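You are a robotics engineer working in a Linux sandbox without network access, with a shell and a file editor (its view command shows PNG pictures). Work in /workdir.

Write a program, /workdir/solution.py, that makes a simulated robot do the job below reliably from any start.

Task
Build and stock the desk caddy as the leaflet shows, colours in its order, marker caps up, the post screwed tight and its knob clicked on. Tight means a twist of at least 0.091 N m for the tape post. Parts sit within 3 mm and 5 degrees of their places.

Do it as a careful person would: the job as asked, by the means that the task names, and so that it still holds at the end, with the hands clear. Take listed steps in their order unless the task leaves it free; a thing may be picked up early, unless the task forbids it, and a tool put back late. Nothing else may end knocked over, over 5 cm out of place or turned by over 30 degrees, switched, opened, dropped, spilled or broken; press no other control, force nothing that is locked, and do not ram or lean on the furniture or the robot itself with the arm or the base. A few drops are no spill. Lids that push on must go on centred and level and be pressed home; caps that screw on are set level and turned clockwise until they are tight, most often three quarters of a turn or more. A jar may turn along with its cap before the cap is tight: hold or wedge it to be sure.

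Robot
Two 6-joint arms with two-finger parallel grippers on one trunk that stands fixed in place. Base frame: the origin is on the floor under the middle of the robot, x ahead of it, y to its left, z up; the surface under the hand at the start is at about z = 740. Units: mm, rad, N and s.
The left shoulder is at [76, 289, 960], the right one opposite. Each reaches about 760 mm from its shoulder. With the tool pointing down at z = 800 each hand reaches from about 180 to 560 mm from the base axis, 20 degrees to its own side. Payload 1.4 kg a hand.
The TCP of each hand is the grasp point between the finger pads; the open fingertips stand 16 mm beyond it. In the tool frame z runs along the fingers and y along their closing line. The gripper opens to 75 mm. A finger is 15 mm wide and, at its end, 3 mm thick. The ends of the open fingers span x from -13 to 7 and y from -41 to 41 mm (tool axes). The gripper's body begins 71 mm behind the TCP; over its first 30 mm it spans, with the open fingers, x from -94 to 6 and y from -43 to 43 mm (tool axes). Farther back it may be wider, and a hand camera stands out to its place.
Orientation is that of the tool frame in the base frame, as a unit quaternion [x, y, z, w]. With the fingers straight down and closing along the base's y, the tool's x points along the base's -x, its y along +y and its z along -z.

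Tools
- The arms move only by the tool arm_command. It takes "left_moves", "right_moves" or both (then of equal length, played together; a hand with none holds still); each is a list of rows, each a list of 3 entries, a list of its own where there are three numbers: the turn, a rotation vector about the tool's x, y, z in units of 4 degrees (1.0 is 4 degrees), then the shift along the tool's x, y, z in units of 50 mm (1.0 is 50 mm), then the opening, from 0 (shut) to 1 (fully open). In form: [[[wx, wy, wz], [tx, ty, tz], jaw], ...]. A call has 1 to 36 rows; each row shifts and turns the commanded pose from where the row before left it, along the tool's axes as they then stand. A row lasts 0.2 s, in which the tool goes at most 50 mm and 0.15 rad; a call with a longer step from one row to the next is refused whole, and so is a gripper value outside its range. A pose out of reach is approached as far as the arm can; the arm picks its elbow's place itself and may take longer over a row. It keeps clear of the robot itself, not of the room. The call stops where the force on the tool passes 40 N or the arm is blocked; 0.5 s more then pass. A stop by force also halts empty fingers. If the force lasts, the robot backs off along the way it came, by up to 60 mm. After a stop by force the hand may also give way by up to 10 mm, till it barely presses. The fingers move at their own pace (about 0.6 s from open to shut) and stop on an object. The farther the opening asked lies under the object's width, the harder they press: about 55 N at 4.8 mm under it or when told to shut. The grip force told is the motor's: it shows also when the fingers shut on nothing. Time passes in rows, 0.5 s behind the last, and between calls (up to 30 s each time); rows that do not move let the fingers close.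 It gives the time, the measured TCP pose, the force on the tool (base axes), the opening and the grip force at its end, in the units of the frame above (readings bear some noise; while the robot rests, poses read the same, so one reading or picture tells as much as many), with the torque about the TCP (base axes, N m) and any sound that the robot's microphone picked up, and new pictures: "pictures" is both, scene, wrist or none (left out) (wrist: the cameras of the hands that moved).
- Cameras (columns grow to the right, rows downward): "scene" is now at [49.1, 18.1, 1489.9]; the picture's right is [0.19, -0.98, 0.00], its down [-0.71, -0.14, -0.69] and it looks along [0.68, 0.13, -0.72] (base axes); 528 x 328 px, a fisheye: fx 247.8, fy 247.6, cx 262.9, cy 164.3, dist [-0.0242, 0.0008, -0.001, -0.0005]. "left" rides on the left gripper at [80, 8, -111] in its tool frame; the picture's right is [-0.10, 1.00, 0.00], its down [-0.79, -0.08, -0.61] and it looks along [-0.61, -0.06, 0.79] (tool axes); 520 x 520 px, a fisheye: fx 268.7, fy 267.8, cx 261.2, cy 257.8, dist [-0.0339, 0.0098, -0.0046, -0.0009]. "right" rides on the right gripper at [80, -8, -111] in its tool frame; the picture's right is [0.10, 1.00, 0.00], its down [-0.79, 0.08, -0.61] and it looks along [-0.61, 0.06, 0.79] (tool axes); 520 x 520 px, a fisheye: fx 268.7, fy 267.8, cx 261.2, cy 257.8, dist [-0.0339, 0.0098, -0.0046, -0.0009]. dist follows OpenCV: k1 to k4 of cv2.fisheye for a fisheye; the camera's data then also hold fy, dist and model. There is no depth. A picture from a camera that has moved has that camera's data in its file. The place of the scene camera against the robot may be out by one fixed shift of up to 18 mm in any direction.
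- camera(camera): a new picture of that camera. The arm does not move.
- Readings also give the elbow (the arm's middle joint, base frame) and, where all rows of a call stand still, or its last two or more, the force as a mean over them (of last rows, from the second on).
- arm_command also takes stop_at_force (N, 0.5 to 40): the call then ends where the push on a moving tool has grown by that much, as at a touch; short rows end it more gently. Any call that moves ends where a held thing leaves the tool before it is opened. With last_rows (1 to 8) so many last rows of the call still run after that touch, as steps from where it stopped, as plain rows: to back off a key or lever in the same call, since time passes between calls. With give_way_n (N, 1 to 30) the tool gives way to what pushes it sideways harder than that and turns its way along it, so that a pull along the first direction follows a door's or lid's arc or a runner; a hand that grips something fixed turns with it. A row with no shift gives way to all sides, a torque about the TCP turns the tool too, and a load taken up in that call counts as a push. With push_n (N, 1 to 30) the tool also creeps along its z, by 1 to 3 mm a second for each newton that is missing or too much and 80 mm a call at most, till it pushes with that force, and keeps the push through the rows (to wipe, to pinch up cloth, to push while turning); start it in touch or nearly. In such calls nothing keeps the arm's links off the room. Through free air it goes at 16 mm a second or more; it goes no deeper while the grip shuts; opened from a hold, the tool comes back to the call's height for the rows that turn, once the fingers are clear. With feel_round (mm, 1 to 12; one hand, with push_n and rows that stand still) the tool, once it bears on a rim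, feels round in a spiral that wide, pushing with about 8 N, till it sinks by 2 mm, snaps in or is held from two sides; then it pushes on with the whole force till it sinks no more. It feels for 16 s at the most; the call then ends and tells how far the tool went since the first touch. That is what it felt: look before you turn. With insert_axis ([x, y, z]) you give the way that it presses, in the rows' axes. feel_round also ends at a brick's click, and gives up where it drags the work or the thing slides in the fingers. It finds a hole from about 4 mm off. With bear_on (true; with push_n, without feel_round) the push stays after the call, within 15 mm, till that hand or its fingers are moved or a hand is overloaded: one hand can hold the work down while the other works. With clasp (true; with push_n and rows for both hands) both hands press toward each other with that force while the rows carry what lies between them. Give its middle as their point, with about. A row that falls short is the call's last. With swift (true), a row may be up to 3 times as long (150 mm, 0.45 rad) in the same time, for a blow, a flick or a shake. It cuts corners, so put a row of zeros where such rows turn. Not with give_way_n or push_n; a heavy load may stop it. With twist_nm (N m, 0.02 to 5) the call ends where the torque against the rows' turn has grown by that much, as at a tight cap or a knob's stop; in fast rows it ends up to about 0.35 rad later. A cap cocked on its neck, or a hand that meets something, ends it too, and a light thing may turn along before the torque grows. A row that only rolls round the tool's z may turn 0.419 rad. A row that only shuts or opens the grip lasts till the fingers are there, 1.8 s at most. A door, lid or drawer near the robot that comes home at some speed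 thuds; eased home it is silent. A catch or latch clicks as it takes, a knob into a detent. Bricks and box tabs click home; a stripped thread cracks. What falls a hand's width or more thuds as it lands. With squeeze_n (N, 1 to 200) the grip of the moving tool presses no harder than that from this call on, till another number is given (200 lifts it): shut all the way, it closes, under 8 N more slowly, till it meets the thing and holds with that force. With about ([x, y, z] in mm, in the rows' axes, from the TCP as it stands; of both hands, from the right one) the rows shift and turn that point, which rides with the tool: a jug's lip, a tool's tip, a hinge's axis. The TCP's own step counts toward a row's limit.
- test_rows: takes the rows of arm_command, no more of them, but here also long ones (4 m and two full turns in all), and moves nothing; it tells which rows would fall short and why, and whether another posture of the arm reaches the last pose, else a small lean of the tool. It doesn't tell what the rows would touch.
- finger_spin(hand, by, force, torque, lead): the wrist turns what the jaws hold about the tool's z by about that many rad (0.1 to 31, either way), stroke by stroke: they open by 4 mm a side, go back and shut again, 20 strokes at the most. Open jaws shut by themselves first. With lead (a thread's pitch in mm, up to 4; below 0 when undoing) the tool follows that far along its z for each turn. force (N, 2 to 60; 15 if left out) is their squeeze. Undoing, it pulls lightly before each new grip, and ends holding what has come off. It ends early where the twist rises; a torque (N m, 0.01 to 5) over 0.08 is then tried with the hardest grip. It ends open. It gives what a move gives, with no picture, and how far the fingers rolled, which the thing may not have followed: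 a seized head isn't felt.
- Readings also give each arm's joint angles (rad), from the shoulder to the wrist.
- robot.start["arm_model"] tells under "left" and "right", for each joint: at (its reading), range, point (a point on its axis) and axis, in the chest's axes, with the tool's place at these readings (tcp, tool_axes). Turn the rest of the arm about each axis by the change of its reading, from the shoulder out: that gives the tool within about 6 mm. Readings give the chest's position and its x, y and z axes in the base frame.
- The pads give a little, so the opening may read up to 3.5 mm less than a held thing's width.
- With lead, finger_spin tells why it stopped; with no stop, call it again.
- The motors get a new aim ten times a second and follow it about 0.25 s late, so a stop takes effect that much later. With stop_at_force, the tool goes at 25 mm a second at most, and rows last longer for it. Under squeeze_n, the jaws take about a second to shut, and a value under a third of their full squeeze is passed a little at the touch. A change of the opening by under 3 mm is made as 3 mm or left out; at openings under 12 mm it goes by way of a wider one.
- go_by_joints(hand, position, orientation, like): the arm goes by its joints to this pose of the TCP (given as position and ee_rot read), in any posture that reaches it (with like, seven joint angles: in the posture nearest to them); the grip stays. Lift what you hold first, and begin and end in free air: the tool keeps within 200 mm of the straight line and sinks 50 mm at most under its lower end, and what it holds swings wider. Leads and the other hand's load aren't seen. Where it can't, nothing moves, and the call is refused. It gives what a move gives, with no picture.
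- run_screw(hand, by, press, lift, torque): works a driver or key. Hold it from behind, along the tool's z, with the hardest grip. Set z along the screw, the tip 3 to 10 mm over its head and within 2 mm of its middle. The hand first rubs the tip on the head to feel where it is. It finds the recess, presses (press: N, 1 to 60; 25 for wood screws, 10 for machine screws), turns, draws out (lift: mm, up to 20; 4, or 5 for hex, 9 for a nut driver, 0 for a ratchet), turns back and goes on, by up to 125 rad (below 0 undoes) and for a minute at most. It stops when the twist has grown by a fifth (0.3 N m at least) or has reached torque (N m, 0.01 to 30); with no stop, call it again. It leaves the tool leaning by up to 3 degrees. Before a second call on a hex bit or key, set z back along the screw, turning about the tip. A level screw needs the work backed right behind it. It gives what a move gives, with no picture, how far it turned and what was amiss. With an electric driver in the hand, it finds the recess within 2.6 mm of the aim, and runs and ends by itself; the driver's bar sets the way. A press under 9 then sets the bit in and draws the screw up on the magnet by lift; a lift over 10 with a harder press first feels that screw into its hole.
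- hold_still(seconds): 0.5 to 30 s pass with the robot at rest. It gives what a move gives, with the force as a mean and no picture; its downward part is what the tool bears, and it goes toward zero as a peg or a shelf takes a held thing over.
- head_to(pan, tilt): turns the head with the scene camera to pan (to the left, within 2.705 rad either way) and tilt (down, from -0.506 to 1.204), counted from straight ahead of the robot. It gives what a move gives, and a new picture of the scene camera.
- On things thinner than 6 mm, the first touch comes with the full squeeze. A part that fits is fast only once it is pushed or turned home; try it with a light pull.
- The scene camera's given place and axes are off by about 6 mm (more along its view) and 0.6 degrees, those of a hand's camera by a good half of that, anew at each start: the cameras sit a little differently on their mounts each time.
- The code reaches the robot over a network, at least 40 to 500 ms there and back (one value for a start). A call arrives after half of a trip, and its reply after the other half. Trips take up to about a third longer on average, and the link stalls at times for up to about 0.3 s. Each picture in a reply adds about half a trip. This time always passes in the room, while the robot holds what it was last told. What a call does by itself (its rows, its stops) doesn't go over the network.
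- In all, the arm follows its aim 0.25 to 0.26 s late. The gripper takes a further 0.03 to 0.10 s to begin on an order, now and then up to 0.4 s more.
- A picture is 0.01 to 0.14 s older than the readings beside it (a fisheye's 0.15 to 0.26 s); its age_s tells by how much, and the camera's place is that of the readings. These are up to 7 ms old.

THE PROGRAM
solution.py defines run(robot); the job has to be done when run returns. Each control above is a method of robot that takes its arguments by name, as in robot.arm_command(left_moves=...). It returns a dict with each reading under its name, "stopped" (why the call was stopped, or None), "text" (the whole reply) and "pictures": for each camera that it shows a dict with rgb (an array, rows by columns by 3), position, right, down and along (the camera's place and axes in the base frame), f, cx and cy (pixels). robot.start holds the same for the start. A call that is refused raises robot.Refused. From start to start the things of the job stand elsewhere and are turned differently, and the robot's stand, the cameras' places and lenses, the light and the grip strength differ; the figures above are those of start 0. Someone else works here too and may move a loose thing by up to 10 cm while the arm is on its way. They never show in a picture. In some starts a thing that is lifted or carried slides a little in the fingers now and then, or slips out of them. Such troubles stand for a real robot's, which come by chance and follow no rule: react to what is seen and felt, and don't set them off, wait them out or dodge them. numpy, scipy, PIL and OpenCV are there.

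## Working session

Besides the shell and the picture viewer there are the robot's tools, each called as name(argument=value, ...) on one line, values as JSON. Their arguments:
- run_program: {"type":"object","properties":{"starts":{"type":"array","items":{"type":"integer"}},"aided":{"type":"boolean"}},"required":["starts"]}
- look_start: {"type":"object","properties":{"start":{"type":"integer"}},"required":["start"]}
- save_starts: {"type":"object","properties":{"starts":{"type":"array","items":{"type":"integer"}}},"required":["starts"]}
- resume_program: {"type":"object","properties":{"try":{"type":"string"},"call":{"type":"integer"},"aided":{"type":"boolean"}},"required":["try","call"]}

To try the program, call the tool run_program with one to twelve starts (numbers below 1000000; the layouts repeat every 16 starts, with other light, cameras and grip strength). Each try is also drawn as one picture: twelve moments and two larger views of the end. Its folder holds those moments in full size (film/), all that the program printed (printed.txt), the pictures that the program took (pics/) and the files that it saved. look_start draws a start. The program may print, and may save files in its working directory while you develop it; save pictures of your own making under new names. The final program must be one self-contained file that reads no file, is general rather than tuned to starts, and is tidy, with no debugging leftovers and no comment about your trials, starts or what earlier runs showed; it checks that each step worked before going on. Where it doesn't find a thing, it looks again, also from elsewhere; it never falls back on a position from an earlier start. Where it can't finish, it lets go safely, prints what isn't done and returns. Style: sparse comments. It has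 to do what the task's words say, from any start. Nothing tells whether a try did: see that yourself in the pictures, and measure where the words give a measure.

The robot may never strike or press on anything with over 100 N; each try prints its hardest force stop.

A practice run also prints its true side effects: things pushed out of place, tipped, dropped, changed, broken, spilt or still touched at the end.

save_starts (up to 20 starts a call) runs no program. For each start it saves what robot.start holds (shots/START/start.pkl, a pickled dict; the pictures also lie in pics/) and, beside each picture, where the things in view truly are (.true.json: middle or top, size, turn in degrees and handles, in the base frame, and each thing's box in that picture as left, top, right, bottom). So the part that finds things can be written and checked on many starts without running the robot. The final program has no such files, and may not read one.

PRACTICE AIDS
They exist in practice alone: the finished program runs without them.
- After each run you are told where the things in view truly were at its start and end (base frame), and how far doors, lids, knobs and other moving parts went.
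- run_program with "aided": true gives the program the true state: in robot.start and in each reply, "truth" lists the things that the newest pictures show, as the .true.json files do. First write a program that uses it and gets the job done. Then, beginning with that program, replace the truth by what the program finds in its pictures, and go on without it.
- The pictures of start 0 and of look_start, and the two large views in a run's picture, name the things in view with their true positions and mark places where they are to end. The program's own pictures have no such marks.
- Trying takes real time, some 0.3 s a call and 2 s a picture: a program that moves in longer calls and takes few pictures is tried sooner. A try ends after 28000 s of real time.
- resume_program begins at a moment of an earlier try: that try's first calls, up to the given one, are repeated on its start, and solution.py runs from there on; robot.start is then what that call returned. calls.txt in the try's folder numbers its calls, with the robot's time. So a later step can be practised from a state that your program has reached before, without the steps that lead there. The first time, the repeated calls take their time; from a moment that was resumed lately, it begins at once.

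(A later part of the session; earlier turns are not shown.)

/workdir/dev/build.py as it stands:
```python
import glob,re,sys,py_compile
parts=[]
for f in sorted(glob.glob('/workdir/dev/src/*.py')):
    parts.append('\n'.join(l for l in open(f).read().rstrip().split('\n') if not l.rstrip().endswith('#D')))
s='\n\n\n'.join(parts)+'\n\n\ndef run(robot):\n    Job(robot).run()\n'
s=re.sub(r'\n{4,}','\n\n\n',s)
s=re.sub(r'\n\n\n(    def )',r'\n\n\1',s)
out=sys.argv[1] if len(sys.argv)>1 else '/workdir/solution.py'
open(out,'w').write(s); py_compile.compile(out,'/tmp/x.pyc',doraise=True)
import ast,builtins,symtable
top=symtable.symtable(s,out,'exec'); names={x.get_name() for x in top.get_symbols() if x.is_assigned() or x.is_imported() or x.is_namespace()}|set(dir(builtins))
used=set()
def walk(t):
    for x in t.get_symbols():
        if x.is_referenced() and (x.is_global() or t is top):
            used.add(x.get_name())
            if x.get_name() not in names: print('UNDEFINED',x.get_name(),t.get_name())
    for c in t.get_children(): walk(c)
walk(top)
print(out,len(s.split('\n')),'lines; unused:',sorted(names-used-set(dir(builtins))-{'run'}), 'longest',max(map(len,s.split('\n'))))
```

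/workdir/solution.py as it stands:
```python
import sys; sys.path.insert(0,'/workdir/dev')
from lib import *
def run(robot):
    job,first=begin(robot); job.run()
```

```bash
cd /workdir; ls; ls runs | tail -30; md5sum solution.py dev/old/solution_060.py; for d in runs/062_start*; do echo "== $d"; grep -E "TROUBLE|OFFSETS|twist" $d/log.txt | cut -c1-260 | tail -8; done
```

```text
dev
pics
runs
shots
solution.py
start0
tmp
060_start444
060_start445
060_start446
060_start447
060_start448
060_start449
060_start450
060_start451
060_start452
060_start453
060_start454
060_start455
061_start417
061_start418
061_start421
061_start422
061_start423
061_start426
062_start456
062_start457
062_start458
062_start459
062_start460
062_start461
062_start462
062_start463
062_start464
062_start465
062_start466
062_start467
c7b5878547d08b931683ecdcc76d81ee  solution.py
b2774ce3f1c27c734a12910006e7f6cb  dev/old/solution_060.py
== runs/062_start456
[398]   twists (6.0 6.0 6.0 5.0 6.0 8.0 8.0 8.0 7.0 6.0 7.0 8.0 4.0 6.0 7.0 6.0 6.0 10.0 10.0 9.0 8.0) aside (-1.2 -1.0 0.0) force (-0.1 1.4 8.9)
[427]   twists (6.0 5.0 7.0 9.0 7.0 3.0 8.0 9.0 8.0 8.0 9.0 7.0 7.0 9.0 10.0 8.0 6.0 8.0 4.0 7.0 7.0) aside (-0.5 -0.5 0.0) force (1.1 0.7 9.3)
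[456]   twists (6.0 6.0 5.0 4.0 7.0 8.0 3.0 11.0 2.0 6.0 8.0 7.0 7.0 7.0 9.0 7.0 7.0 7.0 10.0 5.0 4.0) aside (-0.3 -0.1 0.0) force (4.2 2.5 11.3)
[485]   twists (6.0 6.0 6.0 10.0 6.0 9.0 5.0 5.0 6.0 4.0 11.0 5.0 6.0 6.0 5.0 6.0 1.0 7.0 11.0 6.0 10.0) aside (-0.6 -0.2 0.0) force (-0.6 0.4 8.9)
[501]   twists (9.0 11.0 13.0 15.0 20.0 16.0 21.0 49.0) aside (-1.4 1.1 0.0) force (-3.4 -0.5 14.7)
[511]   twists (27.0 35.0) aside (-0.6 0.6 0.0) force (-1.9 -1.8 14.6)
[619] TROUBLE the white roll does not sit right
[820] OFFSETS (-0.2 0.2) (-0.2 -0.0) (-0.2 -0.0) (-0.1 -0.0) (0.1 0.0) (-0.2 0.1) (0.1 0.4) (-0.4 -0.2) (-0.2 0.6) (-0.3 0.5) (-0.1 0.3) (-1.3 -0.3) (-0.7 -0.4) (-0.5 -0.0) (-1.1 -0.4) (1.0 -0.5) (0.4 -0.3) (0.9 -0.1)
== runs/062_start457
[332]   twists (12.0 11.0 15.0 10.0 3.0 5.0 9.0) aside (0.9 0.1 0.0) force (-6.4 3.1 3.6)
[362]   twists (7.0 8.0 6.0 7.0 5.0 5.0 4.0 9.0 13.0 7.0 10.0 5.0 4.0 4.0 10.0 4.0 7.0 8.0 7.0 7.0 4.0) aside (0.5 1.4 0.0) force (-4.8 3.7 16.0)
[391]   twists (7.0 4.0 13.0 6.0 10.0 9.0 6.0 11.0 6.0 11.0 10.0 15.0 11.0 10.0 6.0 7.0 5.0 3.0 5.0 3.0 3.0) aside (1.0 0.9 0.0) force (-6.9 3.5 15.2)
[420]   twists (6.0 8.0 6.0 12.0 8.0 8.0 11.0 9.0 10.0 15.0 3.0 7.0 8.0 7.0 8.0 4.0 5.0 11.0 6.0 7.0 6.0) aside (0.7 0.1 0.0) force (-5.4 4.5 15.8)
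[450]   twists (8.0 12.0 7.0 3.0 6.0 6.0 6.0 9.0 11.0 5.0 2.0 8.0 10.0 6.0 4.0 2.0 11.0 12.0 5.0 8.0 5.0) aside (1.2 1.5 0.0) force (-5.9 3.3 15.2)
[465]   twists (11.0 11.0 19.0 16.0 19.0 21.0 32.0) aside (0.2 0.8 0.0) force (-0.6 -1.2 11.0)
[474]   twists (63.0) aside (-0.7 0.8 0.0) force (2.6 -5.8 14.2)
[754] OFFSETS (-0.2 0.2) (-0.3 0.1) (-0.2 -0.1) (-0.2 -0.0) (-0.3 -0.0) (-0.2 0.1) (-0.8 -0.5) (-0.1 0.4) (0.4 -0.3) (-0.5 0.6) (-0.5 0.4) (-0.3 0.2) (-0.3 -0.2) (-0.7 0.4) (0.8 -0.8) (-0.1 0.1) (0.4 0.1) (0.7 -0.1)
== runs/062_start458
[379]   twists (9.0 3.0 7.0 9.0 4.0 8.0 10.0) aside (-0.1 -0.5 0.0) force (2.3 -0.4 2.1)
[408]   twists (5.0 10.0 6.0 7.0 6.0 8.0 6.0 8.0 7.0 7.0 2.0 2.0 7.0 9.0 8.0 5.0 5.0 10.0 9.0 5.0 7.0) aside (-1.0 -0.7 0.0) force (3.9 -0.8 11.9)
[437]   twists (3.0 4.0 5.0 12.0 5.0 5.0 8.0 8.0 5.0 6.0 5.0 6.0 8.0 4.0 8.0 5.0 8.0 8.0 7.0 8.0 7.0) aside (-0.5 0.4 0.0) force (4.0 -3.2 13.4)
[466]   twists (10.0 5.0 5.0 11.0 6.0 6.0 9.0 5.0 8.0 5.0 5.0 6.0 5.0 4.0 1.0 6.0 7.0 5.0 6.0 7.0 4.0) aside (-1.6 -0.5 0.0) force (2.5 -0.8 12.8)
[495]   twists (10.0 9.0 7.0 6.0 4.0 9.0 8.0 4.0 10.0 10.0 4.0 7.0 4.0 1.0 4.0 8.0 5.0 7.0 6.0 6.0 5.0) aside (-0.7 0.6 0.0) force (2.4 -3.3 12.8)
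[510]   twists (11.0 11.0 15.0 15.0 17.0 17.0 49.0) aside (-0.6 -0.7 0.0) force (4.5 -0.8 10.5)
[519]   twists (31.0) aside (0.4 -0.4 0.0) force (-2.7 1.5 10.0)
[802] OFFSETS (-0.2 -0.4) (-0.1 -0.1) (-0.1 -0.5) (-0.3 -0.7) (-0.1 -0.5) (-0.4 -0.2) (-0.4 -1.4) (-0.5 -0.0) (-0.5 -0.1) (0.3 -0.6) (0.3 -0.1) (-0.6 -1.0) (-0.5 -0.4) (-0.5 0.1) (-0.1 -1.3) (-0.0 -0.1) (0.2 0.1) (0.5 0.4)
== runs/062_start459
[475]   twists (5.0 5.0 7.0 6.0 8.0 9.0 6.0 3.0 6.0 9.0 6.0 9.0 8.0 8.0 7.0 9.0 8.0 10.0 10.0 10.0 12.0) aside (-0.8 -1.3 0.0) force (5.2 3.0 12.7)
[504]   twists (9.0 4.0 6.0 7.0 5.0 5.0 8.0 6.0 8.0 8.0 5.0 12.0 6.0 8.0 11.0 5.0 7.0 7.0 7.0 9.0 9.0) aside (-1.2 -1.5 0.0) force (-2.7 -0.7 10.3)
[534]   twists (9.0 6.0 7.0 9.0 6.0 8.0 6.0 7.0 10.0 13.0 7.0 7.0 11.0 9.0 10.0 7.0 4.0 5.0 9.0 13.0 10.0) aside (-1.5 -1.7 0.0) force (-4.4 -1.8 11.2)
[564]   twists (12.0 10.0 7.0 8.0 8.0 6.0 7.0 8.0 10.0 4.0 9.0 11.0 9.0 11.0 5.0 5.0 6.0 10.0 9.0 12.0 5.0) aside (-2.3 -1.6 0.0) force (0.7 0.0 12.1)
[582]   twists (7.0 6.0 9.0 11.0 17.0 19.0 21.0 29.0 36.0) aside (-1.3 -1.0 0.0) force (-2.7 -0.6 14.1)
[592]   twists (55.0) aside (-0.7 -0.6 0.0) force (-2.4 -1.9 11.3)
[602] TROUBLE the purple roll is not where it was
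[896] OFFSETS (-0.0 0.3) (-0.1 0.1) (0.2 0.0) (-0.0 0.1) (-0.2 0.0) (0.1 0.1) (-1.0 0.3) (-0.4 -0.2) (0.1 -0.7) (-0.2 0.7) (-0.6 0.5) (-0.3 0.6) (-0.6 -0.5) (-0.4 0.3) (-0.1 -0.4) (1.0 0.4) (0.6 0.1) (0.6 0.1)
== runs/062_start460
[408]   twists (4.0 5.0 6.0 7.0 6.0 7.0 6.0) aside (-0.0 0.3 0.0) force (-0.5 1.6 1.8)
[437]   twists (5.0 7.0 13.0 5.0 9.0 7.0 4.0 6.0 8.0 6.0 8.0 7.0 2.0 9.0 1.0 4.0 4.0 3.0 8.0 3.0 6.0) aside (-1.2 0.0 0.0) force (-3.2 2.1 10.7)
[467]   twists (7.0 3.0 7.0 10.0 10.0 9.0 6.0 6.0 5.0 12.0 6.0 3.0 6.0 6.0 7.0 5.0 7.0 5.0 8.0 5.0 7.0) aside (-1.2 -0.4 0.0) force (1.4 0.9 11.7)
[496]   twists (6.0 7.0 6.0 6.0 7.0 4.0 7.0 6.0 5.0 5.0 6.0 8.0 8.0 7.0 5.0 6.0 10.0 5.0 2.0 7.0 7.0) aside (-0.9 0.5 0.0) force (-4.3 5.0 14.4)
[526]   twists (4.0 10.0 9.0 7.0 9.0 7.0 10.0 8.0 8.0 3.0 6.0 9.0 5.0 5.0 11.0 5.0 5.0 7.0 5.0 7.0 2.0) aside (-0.8 1.2 0.0) force (0.6 0.6 10.8)
[541]   twists (5.0 7.0 15.0 16.0 18.0 22.0 31.0) aside (-2.0 1.0 0.0) force (-0.3 0.6 11.2)
[551]   twists (36.0) aside (-0.9 0.1 0.0) force (2.3 -2.2 10.9)
[836] OFFSETS (0.0 0.1) (-0.2 -0.1) (-0.1 0.2) (-0.1 0.5) (-0.0 0.3) (-0.2 0.1) (0.5 -0.5) (-0.4 0.1) (-0.1 0.2) (-0.4 0.3) (-0.9 0.2) (-0.0 -0.2) (-0.5 -0.5) (-0.4 -0.2) (0.1 0.1) (0.5 0.1) (0.8 -0.3) (0.9 0.0)
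== runs/062_start461
[371]   twists (11.0 11.0 -2.0 7.0 8.0 6.0 11.0) aside (-0.3 -0.1 0.0) force (-4.6 -1.3 3.0)
[400]   twists (2.0 11.0 11.0 4.0 8.0 13.0 9.0 8.0 9.0 7.0 6.0 5.0 6.0 10.0 9.0 8.0 8.0 7.0 9.0 10.0 6.0) aside (-0.4 -0.6 0.0) force (-0.1 0.7 10.5)
[430]   twists (7.0 5.0 7.0 5.0 9.0 13.0 9.0 10.0 4.0 9.0 7.0 7.0 7.0 5.0 8.0 10.0 6.0 5.0 10.0 8.0 9.0) aside (-2.0 -1.0 0.0) force (5.7 3.6 11.3)
[460]   twists (7.0 7.0 9.0 8.0 6.0 12.0 9.0 11.0 9.0 8.0 10.0 9.0 10.0 10.0 11.0 10.0 9.0 10.0 7.0 7.0 8.0) aside (-0.4 -0.7 0.0) force (1.8 1.0 9.4)
[489]   twists (7.0 8.0 6.0 10.0 9.0 2.0 12.0 8.0 12.0 4.0 7.0 7.0 9.0 12.0 6.0 12.0 7.0 12.0 6.0 7.0 7.0) aside (-1.2 -0.7 0.0) force (5.7 3.2 9.4)
[505]   twists (7.0 8.0 12.0 17.0 18.0 25.0 27.0 38.0) aside (-0.3 -0.0 0.0) force (0.1 0.6 14.5)
[515]   twists (29.0 51.0) aside (-0.3 -0.5 0.0) force (-3.5 -1.5 14.4)
[788] OFFSETS (-0.1 -0.2) (-0.1 -0.2) (0.1 -0.1) (0.0 -0.1) (0.3 -0.1) (0.0 -0.3) (-0.0 0.5) (-0.4 -0.2) (-0.2 0.6) (0.1 0.6) (-0.9 0.3) (-0.3 0.4) (-0.6 -0.2) (0.5 -0.5) (-0.0 -0.2) (-0.4 -0.2) (-0.3 0.1) (-0.5 -0.7)
== runs/062_start462
[337]   twists (5.0 6.0 7.0 6.0 7.0 10.0 5.0) aside (-1.4 -2.2 0.0) force (8.2 -6.3 4.1)
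[368]   twists (11.0 5.0 8.0 9.0 8.0 12.0 6.0 7.0 5.0 8.0 10.0 11.0 5.0 8.0 7.0 13.0 12.0 9.0 8.0 8.0 7.0) aside (-1.4 -0.3 0.0) force (4.0 -3.5 10.6)
[398]   twists (7.0 10.0 8.0 2.0 4.0 5.0 10.0 7.0 4.0 6.0 9.0 10.0 10.0 10.0 7.0 9.0 8.0 8.0 7.0 7.0 10.0) aside (-1.7 1.2 0.0) force (-5.6 5.6 9.4)
[427]   twists (5.0 11.0 8.0 8.0 4.0 11.0 7.0 7.0 9.0 8.0 11.0 6.0 5.0 11.0 13.0 8.0 10.0 7.0 7.0 11.0 7.0) aside (-1.4 -0.8 0.0) force (-1.0 1.7 10.6)
[456]   twists (4.0 4.0 8.0 12.0 6.0 8.0 10.0 7.0 9.0 11.0 10.0 10.0 9.0 9.0 12.0 9.0 8.0 8.0 6.0 10.0 9.0) aside (-1.4 -0.7 0.0) force (1.4 -0.9 10.8)
[471]   twists (8.0 9.0 17.0 16.0 17.0 20.0 34.0) aside (-1.5 -0.6 0.0) force (-1.4 1.4 10.2)
[480]   twists (49.0) aside (-0.3 0.4 0.0) force (-1.5 0.9 10.9)
[757] OFFSETS (0.0 0.1) (-0.1 0.1) (0.3 0.2) (0.2 0.3) (-0.4 0.0) (-0.3 -0.2) (-0.6 0.3) (-0.4 0.4) (0.2 -0.1) (-0.7 1.0) (-0.3 0.9) (0.1 0.5) (-0.7 0.2) (0.6 -0.7) (0.5 -0.1) (0.2 0.3) (1.2 0.1) (1.3 0.1)
== runs/062_start463
[384]   twists (0.0 -1.0 1.0 3.0 3.0 6.0 7.0 6.0 10.0 8.0 12.0 11.0 10.0 9.0 7.0 10.0 11.0 7.0 7.0 4.0 4.0) aside (-1.9 -0.8 0.0) force (0.8 2.1 9.5)
[414]   twists (0.0 9.0 3.0 3.0 4.0 5.0 6.0 6.0 9.0 10.0 6.0 7.0 8.0 4.0 5.0 3.0 8.0 11.0 8.0 11.0 7.0) aside (-2.7 -0.2 0.0) force (2.4 3.7 10.2)
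[443]   twists (8.0 4.0 7.0 8.0 7.0 5.0 8.0 4.0 3.0 6.0 6.0 4.0 7.0 9.0 12.0 8.0 10.0 10.0 7.0 9.0 8.0) aside (-2.5 -0.7 0.0) force (-5.7 -3.5 7.8)
[472]   twists (4.0 4.0 6.0 7.0 4.0 7.0 9.0 9.0 5.0 8.0 5.0 7.0 7.0 6.0 9.0 6.0 10.0 8.0 12.0 7.0 7.0) aside (-1.0 0.2 0.0) force (2.9 4.2 10.1)
[487]   twists (5.0 9.0 11.0 15.0 14.0 21.0 31.0) aside (-2.3 -0.6 0.0) force (-4.3 -1.8 14.2)
[496]   twists (50.0) aside (-1.5 -1.4 0.0) force (-3.2 -3.8 14.2)
[534] TROUBLE the right hand has met something
[782] OFFSETS (-0.1 0.1) (-0.1 -0.0) (-0.2 0.1) (-0.2 0.2) (-0.4 -0.1) (-0.1 -0.2) (0.5 -0.1) (-0.3 0.3) (-0.7 0.6) (0.3 0.7) (-0.1 0.3) (-0.7 0.8) (-0.1 0.1) (0.2 -0.5) (0.7 -0.9) (-0.9 -0.3) (-0.6 -1.4) (-0.6 -0.1)
== runs/062_start464
[346]   twists (8.0 4.0 10.0 7.0 11.0 8.0 8.0) aside (0.6 0.4 0.0) force (5.0 1.4 5.0)
[375]   twists (6.0 9.0 11.0 7.0 6.0 8.0 11.0 8.0 13.0 13.0 12.0 7.0 11.0 8.0 9.0 8.0 10.0 5.0 10.0 6.0 10.0) aside (-1.2 -0.6 0.0) force (-1.0 -0.1 8.4)
[405]   twists (4.0 11.0 9.0 8.0 5.0 13.0 10.0 9.0 13.0 13.0 9.0 11.0 8.0 5.0 8.0 7.0 7.0 7.0 9.0 11.0 6.0) aside (0.1 -0.1 0.0) force (0.1 -0.6 9.2)
[434]   twists (4.0 10.0 10.0 11.0 8.0 11.0 8.0 3.0 5.0 6.0 8.0 13.0 8.0 9.0 5.0 8.0 6.0 7.0 6.0 9.0 10.0) aside (-0.4 -0.5 0.0) force (-1.0 1.1 7.9)
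[463]   twists (12.0 7.0 7.0 11.0 11.0 10.0 9.0 11.0 12.0 8.0 11.0 10.0 10.0 8.0 10.0 7.0 7.0 11.0 10.0 3.0 10.0) aside (-0.1 -0.4 0.0) force (2.1 1.4 10.7)
[479]   twists (9.0 14.0 12.0 17.0 25.0 25.0 30.0 39.0) aside (-0.9 0.4 0.0) force (-3.7 -2.1 13.0)
[488]   twists (54.0) aside (-0.5 -0.3 0.0) force (-2.2 -1.9 14.8)
[763] OFFSETS (-0.2 0.2) (-0.3 -0.0) (-0.2 0.2) (-0.0 0.2) (-0.3 0.1) (-0.4 -0.6) (-0.5 0.5) (-0.4 -0.1) (0.2 0.6) (0.4 0.4) (0.1 -0.3) (-0.2 0.6) (-0.5 -0.1) (0.4 0.5) (0.0 0.4) (0.0 -0.4) (0.0 -0.2) (-0.0 0.2)
== runs/062_start465
[373]   twists (3.0 8.0 7.0 10.0 6.0 12.0 7.0) aside (-0.6 -1.2 0.0) force (-2.6 -1.9 3.2)
[404]   twists (4.0 5.0 6.0 9.0 6.0 7.0 11.0 6.0 12.0 9.0 7.0 7.0 4.0 7.0 4.0 8.0 11.0 10.0 5.0 6.0 9.0) aside (0.2 -0.5 0.0) force (2.2 0.8 10.9)
[433]   twists (7.0 10.0 10.0 9.0 10.0 9.0 7.0 4.0 3.0 10.0 8.0 6.0 8.0 9.0 5.0 9.0 10.0 10.0 11.0 9.0 8.0) aside (-0.5 -0.9 0.0) force (-1.1 -0.5 9.7)
[462]   twists (9.0 6.0 13.0 6.0 11.0 9.0 7.0 6.0 13.0 6.0 8.0 9.0 9.0 7.0 11.0 6.0 11.0 8.0 5.0 7.0 10.0) aside (-0.6 -1.1 0.0) force (2.4 1.1 11.2)
[491]   twists (1.0 4.0 9.0 8.0 11.0 5.0 7.0 9.0 4.0 4.0 6.0 6.0 8.0 7.0 9.0 7.0 8.0 7.0 8.0 10.0 10.0) aside (-0.4 -0.9 0.0) force (1.5 0.6 10.9)
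[506]   twists (6.0 10.0 6.0 17.0 16.0 20.0 42.0) aside (-0.0 0.1 0.0) force (0.2 -0.2 11.3)
[515]   twists (44.0) aside (-0.9 0.2 0.0) force (0.3 -0.9 13.0)
[789] OFFSETS (0.1 0.2) (-0.0 -0.1) (-0.2 0.2) (-0.2 0.2) (0.0 0.2) (0.1 0.2) (0.7 0.2) (-0.5 -0.2) (0.4 0.2) (0.1 0.0) (-0.4 0.7) (0.2 -0.1) (-0.4 -0.3) (-0.1 -0.2) (0.9 -0.2) (0.7 0.8) (0.8 -0.2) (-0.3 -0.7)
== runs/062_start466
[432]   twists (8.0 9.0 8.0 7.0 12.0 10.0 6.0 4.0 1.0 9.0 10.0 4.0 11.0 10.0 8.0 8.0 8.0 8.0 6.0 5.0 6.0) aside (-1.2 -0.1 0.0) force (1.2 0.1 8.7)
[461]   twists (10.0 9.0 4.0 8.0 10.0 7.0 6.0 4.0 9.0 9.0 6.0 12.0 6.0 12.0 2.0 11.0 8.0 7.0 6.0 12.0 6.0) aside (-1.6 -0.0 0.0) force (-0.7 -0.3 9.1)
[490]   twists (9.0 4.0 11.0 10.0 7.0 8.0 7.0 5.0 7.0 14.0 11.0 8.0 5.0 9.0 12.0 5.0 12.0 5.0 0.0 7.0 7.0) aside (-1.5 0.2 0.0) force (-2.6 0.3 9.7)
[519]   twists (10.0 7.0 5.0 6.0 7.0 6.0 7.0 3.0 6.0 11.0 8.0 7.0 9.0 4.0 12.0 9.0 6.0 12.0 8.0 4.0 5.0) aside (-1.2 0.3 0.0) force (-1.0 0.7 9.5)
[535]   twists (11.0 9.0 12.0 12.0 15.0 20.0 21.0 31.0) aside (-1.8 0.5 0.0) force (-3.5 -0.8 12.6)
[544]   twists (64.0) aside (0.6 0.8 0.0) force (-3.9 -1.2 15.8)
[578] TROUBLE the orange roll is not where it was
[845] OFFSETS (-0.1 0.2) (-0.1 -0.1) (0.2 0.1) (0.1 0.2) (0.0 -0.0) (-0.1 -0.3) (0.2 0.4) (-0.7 -0.2) (-0.4 0.4) (-0.2 0.4) (-0.7 -0.6) (0.3 0.3) (-0.4 -0.1) (0.3 0.6) (0.9 0.6) (-0.3 -0.1) (-0.7 -0.5) (-0.9 -0.4)
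== runs/062_start467
[402]   twists (4.0 4.0 7.0 7.0 8.0 9.0 6.0 9.0 8.0 5.0 7.0 13.0 10.0 7.0 -6.0 9.0 6.0 8.0 10.0 11.0 11.0) aside (0.2 -0.4 0.0) force (-4.8 -4.3 14.5)
[432]   twists (7.0 7.0 7.0 7.0 13.0 7.0 7.0 10.0 8.0 12.0 5.0 7.0 5.0 10.0 12.0 12.0 9.0 7.0 9.0 8.0 9.0) aside (-0.9 -0.6 0.0) force (-5.3 -3.3 14.9)
[462]   twists (3.0 5.0 6.0 8.0 4.0 2.0 7.0 10.0 4.0 8.0 9.0 8.0 14.0 11.0 10.0 9.0 6.0 8.0 6.0 9.0 5.0) aside (0.2 -1.5 0.0) force (-4.4 -5.5 14.3)
[491]   twists (9.0 6.0 4.0 3.0 10.0 9.0 6.0 9.0 12.0 14.0 7.0 10.0 8.0 12.0 12.0 12.0 11.0 9.0 12.0 7.0 7.0) aside (-0.6 -0.6 0.0) force (-7.7 -5.6 14.8)
[509]   twists (8.0 14.0 10.0 14.0 25.0 18.0 48.0) aside (-3.5 -0.5 0.0) force (4.7 0.8 12.9)
[518]   twists (50.0) aside (-1.1 -2.4 0.0) force (7.5 2.5 14.3)
[618] TROUBLE the white roll is held up
[812] OFFSETS (0.1 0.0) (-0.1 0.0) (0.0 0.2) (-0.3 0.4) (-0.2 0.4) (0.1 0.4) (-0.1 1.0) (-0.7 0.0) (0.4 0.1) (-1.2 0.3) (-0.9 0.3) (-0.7 0.9) (-0.3 -0.1) (0.7 0.0) (-1.0 -0.3) (0.1 0.2) (0.4 0.3) (0.6 -0.3)
```

```bash
cd /workdir; cat dev/err.py; cat dev/ends2.py; cat tmp/ends60.txt | head -3; diff -r dev/src dev/old/src_060
```

```text
import numpy as np,sys
G=-37.3; S=np.array((-81.7,-52.6,-23.6,81.7))+G; PX=(S[2]+S[3])/2
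W=[[(G,25),(G,-25)],[(s,0) for s in S],[(PX,0)],[(PX+h,0) for h in(-32,0,32)],[((S[0]+S[1])/2,0),((S[1]+S[2])/2,0)],[(106.5,0)]]
A=[]
for line in open(sys.argv[1]):
    s,t=line.split(':'); g=[np.array(p.split(),float) for p in t.split('|')]; b=g[0]
    def errs(yaw):
        a=np.radians(yaw); R=np.array([[np.cos(a),-np.sin(a)],[np.sin(a),np.cos(a)]]); out=[]
        for p,w in zip(g[1:],W):
            d=((p.reshape(-1,2)-b[:2])@R)[:,None]-np.array(w); k=np.linalg.norm(d,axis=-1).argmin(1); out.append(d[np.arange(len(d)),k][np.argsort(k,kind='stable')])
        return out
    yaw=min(b[2]+np.linspace(-.5,.5,11),key=lambda y:sum((e**2).sum() for i,e in enumerate(errs(y)) if i in(0,1,5)))
    e=errs(yaw); f=lambda E:' '.join('(%4.1f %4.1f)'%tuple(v) for v in E)
    print(s,'cross x',' '.join('%4.1f'%v for v in e[1][:,0]),'| plate',f(e[2]),'| mk',f(e[3]),'| memo',f(e[4]),'| worst %.1f'%max(np.linalg.norm(E,axis=1).max() for E in e))
    A.append(np.r_[e[1],e[2],e[3],e[4],e[5].mean(0)[None]])
A=np.array(A); np.set_printoptions(precision=1,suppress=True,linewidth=200); print('cross x4, plate, markers x3, memos x2, rolls\nmean',A.mean(0).T,'\nsd',A.std(0).T,sep='\n')
# python dev/ends2.py RUN FILE: the last three pictures of each try, aimed at the caddy
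import sys,re
src=open('/workdir/dev/ends.py').read(); exec(src[:src.index('starts=')])
rows=[(int(l.split(':')[0]),list(map(float,l.split(':')[1].split('|')[0].split()))) for l in open(sys.argv[2])]
W=Image.new('RGB',(4*440,250*((len(rows)+1)//2)))
for j,(s,b) in enumerate(rows):
    fs=sorted(glob.glob(f'/workdir/runs/{sys.argv[1]}_start{s}/pics/*.png'),key=lambda f:int(f.split('/')[-1].split('_')[0]))[-3:]
    a=np.radians(b[2]); post=np.array([b[0]+106*np.cos(a),b[1]+106*np.sin(a),800])
    fs.sort(key=lambda f:np.linalg.norm(np.array(json.load(open(f[:-4]+'.json'))['position'])-post))
    for i,f in enumerate((fs[0],fs[2])):
        at=(440*(i+2*(j%2)),250*(j//2)); W.paste(Image.fromarray(view(f,(b[0],b[1],805),(175,100),(440,250))),at); ImageDraw.Draw(W).text((at[0]+4,at[1]+4),f'{s} {f.split("/")[-1]}',fill='red')
W.save('/workdir/tmp/a.png')
448:407 -29 -87|430 9 380 7|409 -73 404 32 402 60 401 90|406 -21|404 11 407 -21 408 -53|401 73 403 46|413 -135 413 -135 413 -135
449:482 0 -80|500 42 451 33|461 118 466 89 471 61 489 -43|481 9|474 41 480 9 486 -22|462 105 468 76|499 -105 500 -104 499 -105
450:420 -138 -89|444 -100 394 -101|421 -182 419 -76 419 -48 418 -19|420 -130|419 -97 420 -129 420 -162|419 -34 418 -63|421 -244 422 -244 422 -244
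diff -r dev/src/k_handler.py dev/old/src_060/k_handler.py
290,293c290
<         hanging = site.offset(thing)[2, 3] > 9
<         if not hanging:
<             self.relax(arm)
<         self.report(arm, site, "relaxed")  #D
---
>         self.relax(arm)
diff -r dev/src/l_job.py dev/old/src_060/l_job.py
151c151
<         """For a roll whose seat lies too deep for the fingers: it slides the last bit down the post."""
---
>         """For a thing whose seat lies too deep for the fingers: it slides the last bit down the post or between the walls."""
155,166d154
<     def drop_in(self, arm, site):
<         """For a thing that slides the last bit and has play in its place: it is centred first, against the joints' friction."""
<         self.lower(arm, site, 0)
<         aim = np.zeros(3)
<         for tolerance in np.linspace(0.5, 1.2, 8):
<             aside = site.offset(arm.held)[:3, 3] * (1, 1, 0)
<             if norm(aside) < tolerance:
<                 break
<             aim -= 0.4 * aside / max(norm(aside), 1)
<             self.guide(arm, site, [frame(aim)])
<             self.report(arm, site, "centred")  #D
< 
241c229
<             steps.append(Step("memo", colour, at(GROOVE_X + (a + b) / 2, 0, BASE_TOP, (65.8, "x"), (50.8, "y")), self.drop_in, 16.0))
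---
>             steps.append(Step("memo", colour, at(GROOVE_X + (a + b) / 2, 0, BASE_TOP, (65.8, "x"), (50.8, "y")), self.let_slide, 16.0))
```

```bash
cd /workdir; cat > tmp/ends62.txt <<E
456:421 -36 -96|
457:500 104 -84|
458:434 47 84|
459:532 -23 -94|
460:468 129 -99|
461:469 -36 -96|
462:466 100 -103|
463:425 68 -86|
464:402 -32 -89|
465:477 -1 -82|
466:422 -136 -87|
467:534 76 -108|
E
python dev/ends2.py 062 tmp/ends62.txt; for s in 456 463 467; do echo == $s; grep -n -B12 -A14 TROUBLE runs/062_start$s/log.txt | cut -c1-200; done; ls runs/062_start456; python dev/build.py; md5sum solution.py; wc solution.py; cp solution.py dev/old/solution_063.py; cp -r dev/src dev/old/src_063
```

```text
== 456
361-[610]   sight base <e0.94 c0.01 s0.18 n130>
362-[610]   approach <e0.63 c0.01 s0.85 n123> (1.0 -3.3 11.9 -1.0 -0.6 0.1) grip (2.0 -0.1 -0.4 0.0 -0.3 -0.0)
363-[612]   sight base <e0.93 c0.04 s0.18 n137>
364-[612]   approach <e0.68 c0.01 s0.85 n123> (-0.8 -0.3 -0.6 -0.3 -0.0 0.0) grip (2.0 -0.0 -0.2 -0.1 -0.2 0.1)
365-[613]   ready (0.6 -0.9 -1.2 -0.2 -0.1 0.0)
366-[614]   entry 20.20 (0.4 2.0 17.2) (-3.9 -5.1 4.3)
367-[615]   entry 20.20 (-0.3 0.7 13.6) (-2.3 -1.5 2.6)
368-[616]   stage -3.50 (-0.4 0.1 5.9) (-1.3 2.9 7.3)
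369-[617]   stage -3.50 (-0.3 0.5 5.2) (-3.0 -1.6 2.9)
370-[618]   stage -3.50 (-0.6 0.8 4.3) (-1.9 0.2 4.6)
371-[618]   down (-0.6 0.8 4.3 0.3 -0.4 0.3) force (-1.9 0.2 4.6)
372-[619]   seen (-1.9 -1.9 5.4 -5.8 5.9 0.4) force (-2.6 -0.4 3.7)
373:[619] TROUBLE the white roll does not sit right
374-[626]   second look <e0.63 c0.29 s0.34 n50> (-2.9 0.0 5.7 0.0 0.7 -0.0)
375-[631]   sight base <e0.95 c0.03 s0.15 n109>
376-[631]   approach <e0.65 c0.00 s0.84 n122> (-0.8 -0.5 12.0 0.6 0.1 -0.3) grip (-1.8 0.3 3.6 -0.6 8.6 0.7)
377-[633]   sight base <e0.76 c0.11 s0.17 n127>
378-[633]   approach <e0.69 c0.00 s0.84 n123> (-1.8 -2.0 -0.5 -0.7 -0.0 0.2) grip (-1.5 0.3 2.9 -0.6 8.8 0.7)
379-[634]   ready (0.5 -0.1 -1.1 -0.2 0.1 -0.0)
380-[635]   entry 20.20 (1.3 0.3 11.6) (-2.5 -3.1 1.1)
381-[636]   stage -3.50 (-0.2 0.7 -0.1) (-1.4 -3.5 3.2)
382-[636]   down (-0.2 0.7 -0.1 0.3 0.1 -0.1) force (-1.4 -3.5 3.2)
383-[637]   seen (-0.7 0.2 0.8 0.6 -0.4 -0.2) force (-1.6 -3.3 3.3)
384-[638]   relaxed (-1.1 0.2 2.0 0.6 -0.5 -0.1) force (-2.7 -6.7 0.1)
385-[641]   sight white roll <e0.88 c0.09 s0.68 n100>
386-[641]   released (-0.8 0.2 0.6 -0.0 -0.4 -0.0)
387-[641] === checkpoint 12
== 463
299-[520]   down (-0.1 -0.1 -0.6 0.1 0.1 0.1) force (0.2 -0.2 2.2)
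300-[521]   relaxed (0.2 -0.9 14.4 -0.3 -0.1 -0.1) force (-7.0 -2.4 -0.1)
301-[524]   sight purple roll <e0.96 c0.80 s0.58 n82>
302-[524]   released (-0.1 0.6 1.2 0.1 -0.1 -0.0)
303-[524] === checkpoint 9
304-[525] plan orange roll right 1.46 lean 10.00 (1.2 0.0 20.4) None 
305-[528]   sight orange roll <e0.95 c0.60 s1.00 n140>
306-[530]   sight orange roll <e0.92 c0.61 s1.00 n140>
307-[531]    settle (-1.3 -0.3 7.9)
308-[532]    settle (0.7 -0.5 6.8)
309-[533]    settle (-0.4 -0.5 6.4)
310-[534]    settle (-1.4 -1.2 6.7)
311:[534] TROUBLE the right hand has met something
312-[537] plan orange roll left 1.56 lean 20.00 (2.4 0.0 18.1) None 
313-[543]   sight orange roll <e0.91 c0.49 s1.00 n133>
314-[545]   sight orange roll <e0.95 c0.51 s1.00 n132>
315-[546]    settle (0.0 -0.0 0.0)
316-[546]   at grasp (0.0 -0.0 -0.0 -0.2 -0.0 0.1)
317-[547]   width 41.00 grip 12.50
318-[549]   held <e0.92 c0.51 s0.89 n112> width 41.00 (0.9 0.1 -1.8 -0.0 2.8 0.0)
319-[553]   sight base <e0.91 c0.60 s0.31 n190>
320-[553]   approach <e0.77 c0.25 s0.89 n116> (3.4 -1.6 14.3 -2.0 -1.1 0.5) grip (0.9 -0.0 -1.5 -0.0 1.1 -0.0)
321-[555]   sight base <e0.95 c0.66 s0.31 n192>
322-[555]   approach <e0.86 c0.35 s0.89 n119> (-1.8 1.9 -2.4 -0.1 0.2 0.1) grip (0.9 0.0 -1.6 0.0 1.1 0.0)
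323-[556]   ready (-0.8 -0.5 -2.0 -0.2 0.2 0.0)
324-[557]   entry 50.20 (0.6 0.8 41.4) (2.0 -2.8 1.0)
325-[558]   stage 25.42 (0.9 1.2 25.8) (-0.3 1.0 1.7)
== 467
31-[48]   approach <e0.96 c0.50 s0.45 n154> (1.9 -1.3 -2.2 -0.6 -0.3 0.1) grip (-0.5 -0.1 -1.7 -0.1 -0.4 0.2)
32-[49]   ready (2.9 -0.3 -5.0 -0.2 -0.8 -0.3)
33-[50]   touch -6.69 (1.4 1.1 2.7)
34-[52]   entry 6.00 (-4.2 -2.2 5.6) (-15.5 -8.1 2.2)
35-[53]   entry 6.00 (-4.3 -1.3 4.7) (-0.1 -0.5 1.7)
36-[54]   entry 6.00 (-3.4 -1.7 4.1) (-8.1 -5.0 1.2)
37-[55]   entry 6.00 (-4.9 -0.1 5.3) (-4.4 -2.8 1.5)
38-[56]   entry 6.00 (-3.3 0.6 4.6) (-7.0 -4.9 1.9)
39-[57]   entry 6.00 (-1.7 -0.9 3.5) (-6.8 -3.8 1.6)
40-[58]   entry 6.00 (-2.3 0.9 3.9) (-9.6 -5.0 2.1)
41-[59]   entry 6.00 (-1.8 0.2 2.1) (-1.9 -1.4 2.4)
42-[60]   level (-4.0 2.5 5.4 0.2 1.3 0.1) force (1.5 1.5 4.2)
43:[60] TROUBLE the long wall is not down in its groove
44-[67]   second look <e0.83 c0.55 s0.87 n380> (5.7 0.1 5.0 -0.0 1.1 -0.0)
45-[72]   sight base <e0.97 c0.68 s0.70 n432>
46-[72]   approach <e0.98 c0.50 s0.45 n153> (4.3 -0.3 14.9 -0.0 0.2 -0.3) grip (-0.4 -0.1 -1.5 -0.1 0.4 0.1)
47-[74]   sight base <e0.93 c0.58 s0.69 n430>
48-[74]   approach <e0.98 c0.50 s0.45 n155> (2.1 -0.0 -0.0 -0.2 -0.0 0.1) grip (-0.5 -0.1 -1.6 -0.1 0.3 0.1)
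49-[75]   ready (1.0 -0.4 -0.8 -0.2 -0.2 -0.1)
50-[76]   touch -1.36 (-3.6 -3.0 3.0)
51-[78]   entry 6.00 (-1.5 0.8 0.2) (-8.4 -4.9 1.3)
52-[79]   level (-3.0 1.6 0.3 0.3 0.6 0.0) force (4.1 2.8 3.7)
53-[80]   seen (-0.6 0.2 -0.0 0.2 0.7 0.1) force (3.5 2.1 2.6)
54-[81]   relaxed (-0.4 -0.4 0.6 0.1 0.6 0.0) force (-0.1 -0.5 0.1)
55-[84]   sight long wall <e0.74 c0.50 s0.67 n250>
56-[84]   released (0.1 -0.1 -0.4 -0.7 0.1 -0.2)
57-[84] ends long wall -1.19 -0.23
--
365-[606]   held <e0.85 c0.02 s0.81 n117> width 41.20 (-2.0 0.1 -2.1 0.0 -0.1 -0.0)
366-[609]   sight base <e0.85 c0.49 s0.47 n368>
367-[609]   approach <e0.74 c0.00 s0.85 n123> (-2.6 -3.6 11.2 0.8 1.0 0.4) grip (-0.4 -0.1 1.3 -0.1 -1.2 0.0)
368-[611]   sight base <e0.83 c0.58 s0.47 n366>
369-[611]   approach <e0.72 c0.00 s0.81 n118> (1.6 0.5 -0.7 -0.1 -0.1 -0.2) grip (-0.6 -0.1 1.6 -0.0 -1.2 0.0)
370-[612]   ready (0.3 -0.2 -0.8 -0.1 -0.0 -0.2)
371-[613]   entry 20.20 (-2.7 2.2 20.3) (-2.1 -1.7 3.7)
372-[614]   entry 20.20 (-4.1 3.9 18.9) (-1.0 -0.9 2.3)
373-[615]   entry 20.20 (-1.0 0.2 14.1) (-3.9 -2.9 -1.8)
374-[616]   stage -3.50 (-0.6 0.1 8.2) (-0.2 1.1 6.8)
375-[617]   stage -3.50 (-0.4 -0.1 7.6) (-5.2 -5.1 4.0)
376-[618]   stage -3.50 (-0.0 -0.1 6.2) (-4.8 -2.8 3.1)
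377:[618] TROUBLE the white roll is held up
378-[625]   second look <e0.92 c0.00 s0.36 n54> (-3.3 0.0 2.2 0.1 7.9 -0.0)
379-[630]   sight base <e0.96 c0.40 s0.44 n325>
380-[630]   approach <e0.64 c0.07 s0.82 n119> (-3.3 -0.0 16.7 -1.0 0.0 0.1) grip (-2.5 -0.2 2.0 0.3 8.1 -0.1)
381-[632]   sight base <e0.94 c0.34 s0.42 n312>
382-[632]   approach <e0.66 c0.05 s0.82 n119> (0.2 -0.9 -1.9 -0.0 0.3 -0.1) grip (-2.5 -0.2 2.0 0.3 8.0 -0.2)
383-[633]   ready (0.7 -1.0 -0.6 -0.1 -0.0 0.2)
384-[634]   entry 20.20 (0.9 -1.7 9.2) (-9.6 -7.0 1.1)
385-[635]   stage -3.50 (0.1 0.1 1.3) (-2.1 -1.9 5.2)
386-[635]   down (0.1 0.1 1.3 0.1 -0.0 -0.0) force (-2.1 -1.9 5.2)
387-[636]   seen (-0.4 -0.1 1.2 -0.2 0.0 0.1) force (2.1 1.1 6.0)
388-[637]   relaxed (0.1 -0.7 1.9 -0.2 -0.1 0.3) force (-4.9 -4.5 -0.7)
389-[640]   sight white roll <e0.78 c0.00 s0.77 n111>
390-[640]   released (-0.2 0.5 1.2 -0.1 -0.1 0.0)
391-[640] === checkpoint 12
calls.txt
ck_0039.pkl
ck_0072.pkl
ck_0099.pkl
ck_0124.pkl
ck_0149.pkl
ck_0175.pkl
ck_0201.pkl
ck_0230.pkl
ck_0516.pkl
ck_0540.pkl
ck_0569.pkl
ck_0593.pkl
ck_0641.pkl
ck_0672.pkl
ck_0701.pkl
ck_0730.pkl
ck_0758.pkl
ck_0784.pkl
ck_0809.pkl
film
film.png
learn.pkl
log.txt
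ov
pics
printed.txt
solution.py
stiff.pkl
UNDEFINED self top
/workdir/solution.py 2595 lines; unused: [] longest 161
bac001752398b54307aad5cb36bb4ac1  solution.py
  2594  16579 135225 solution.py
```

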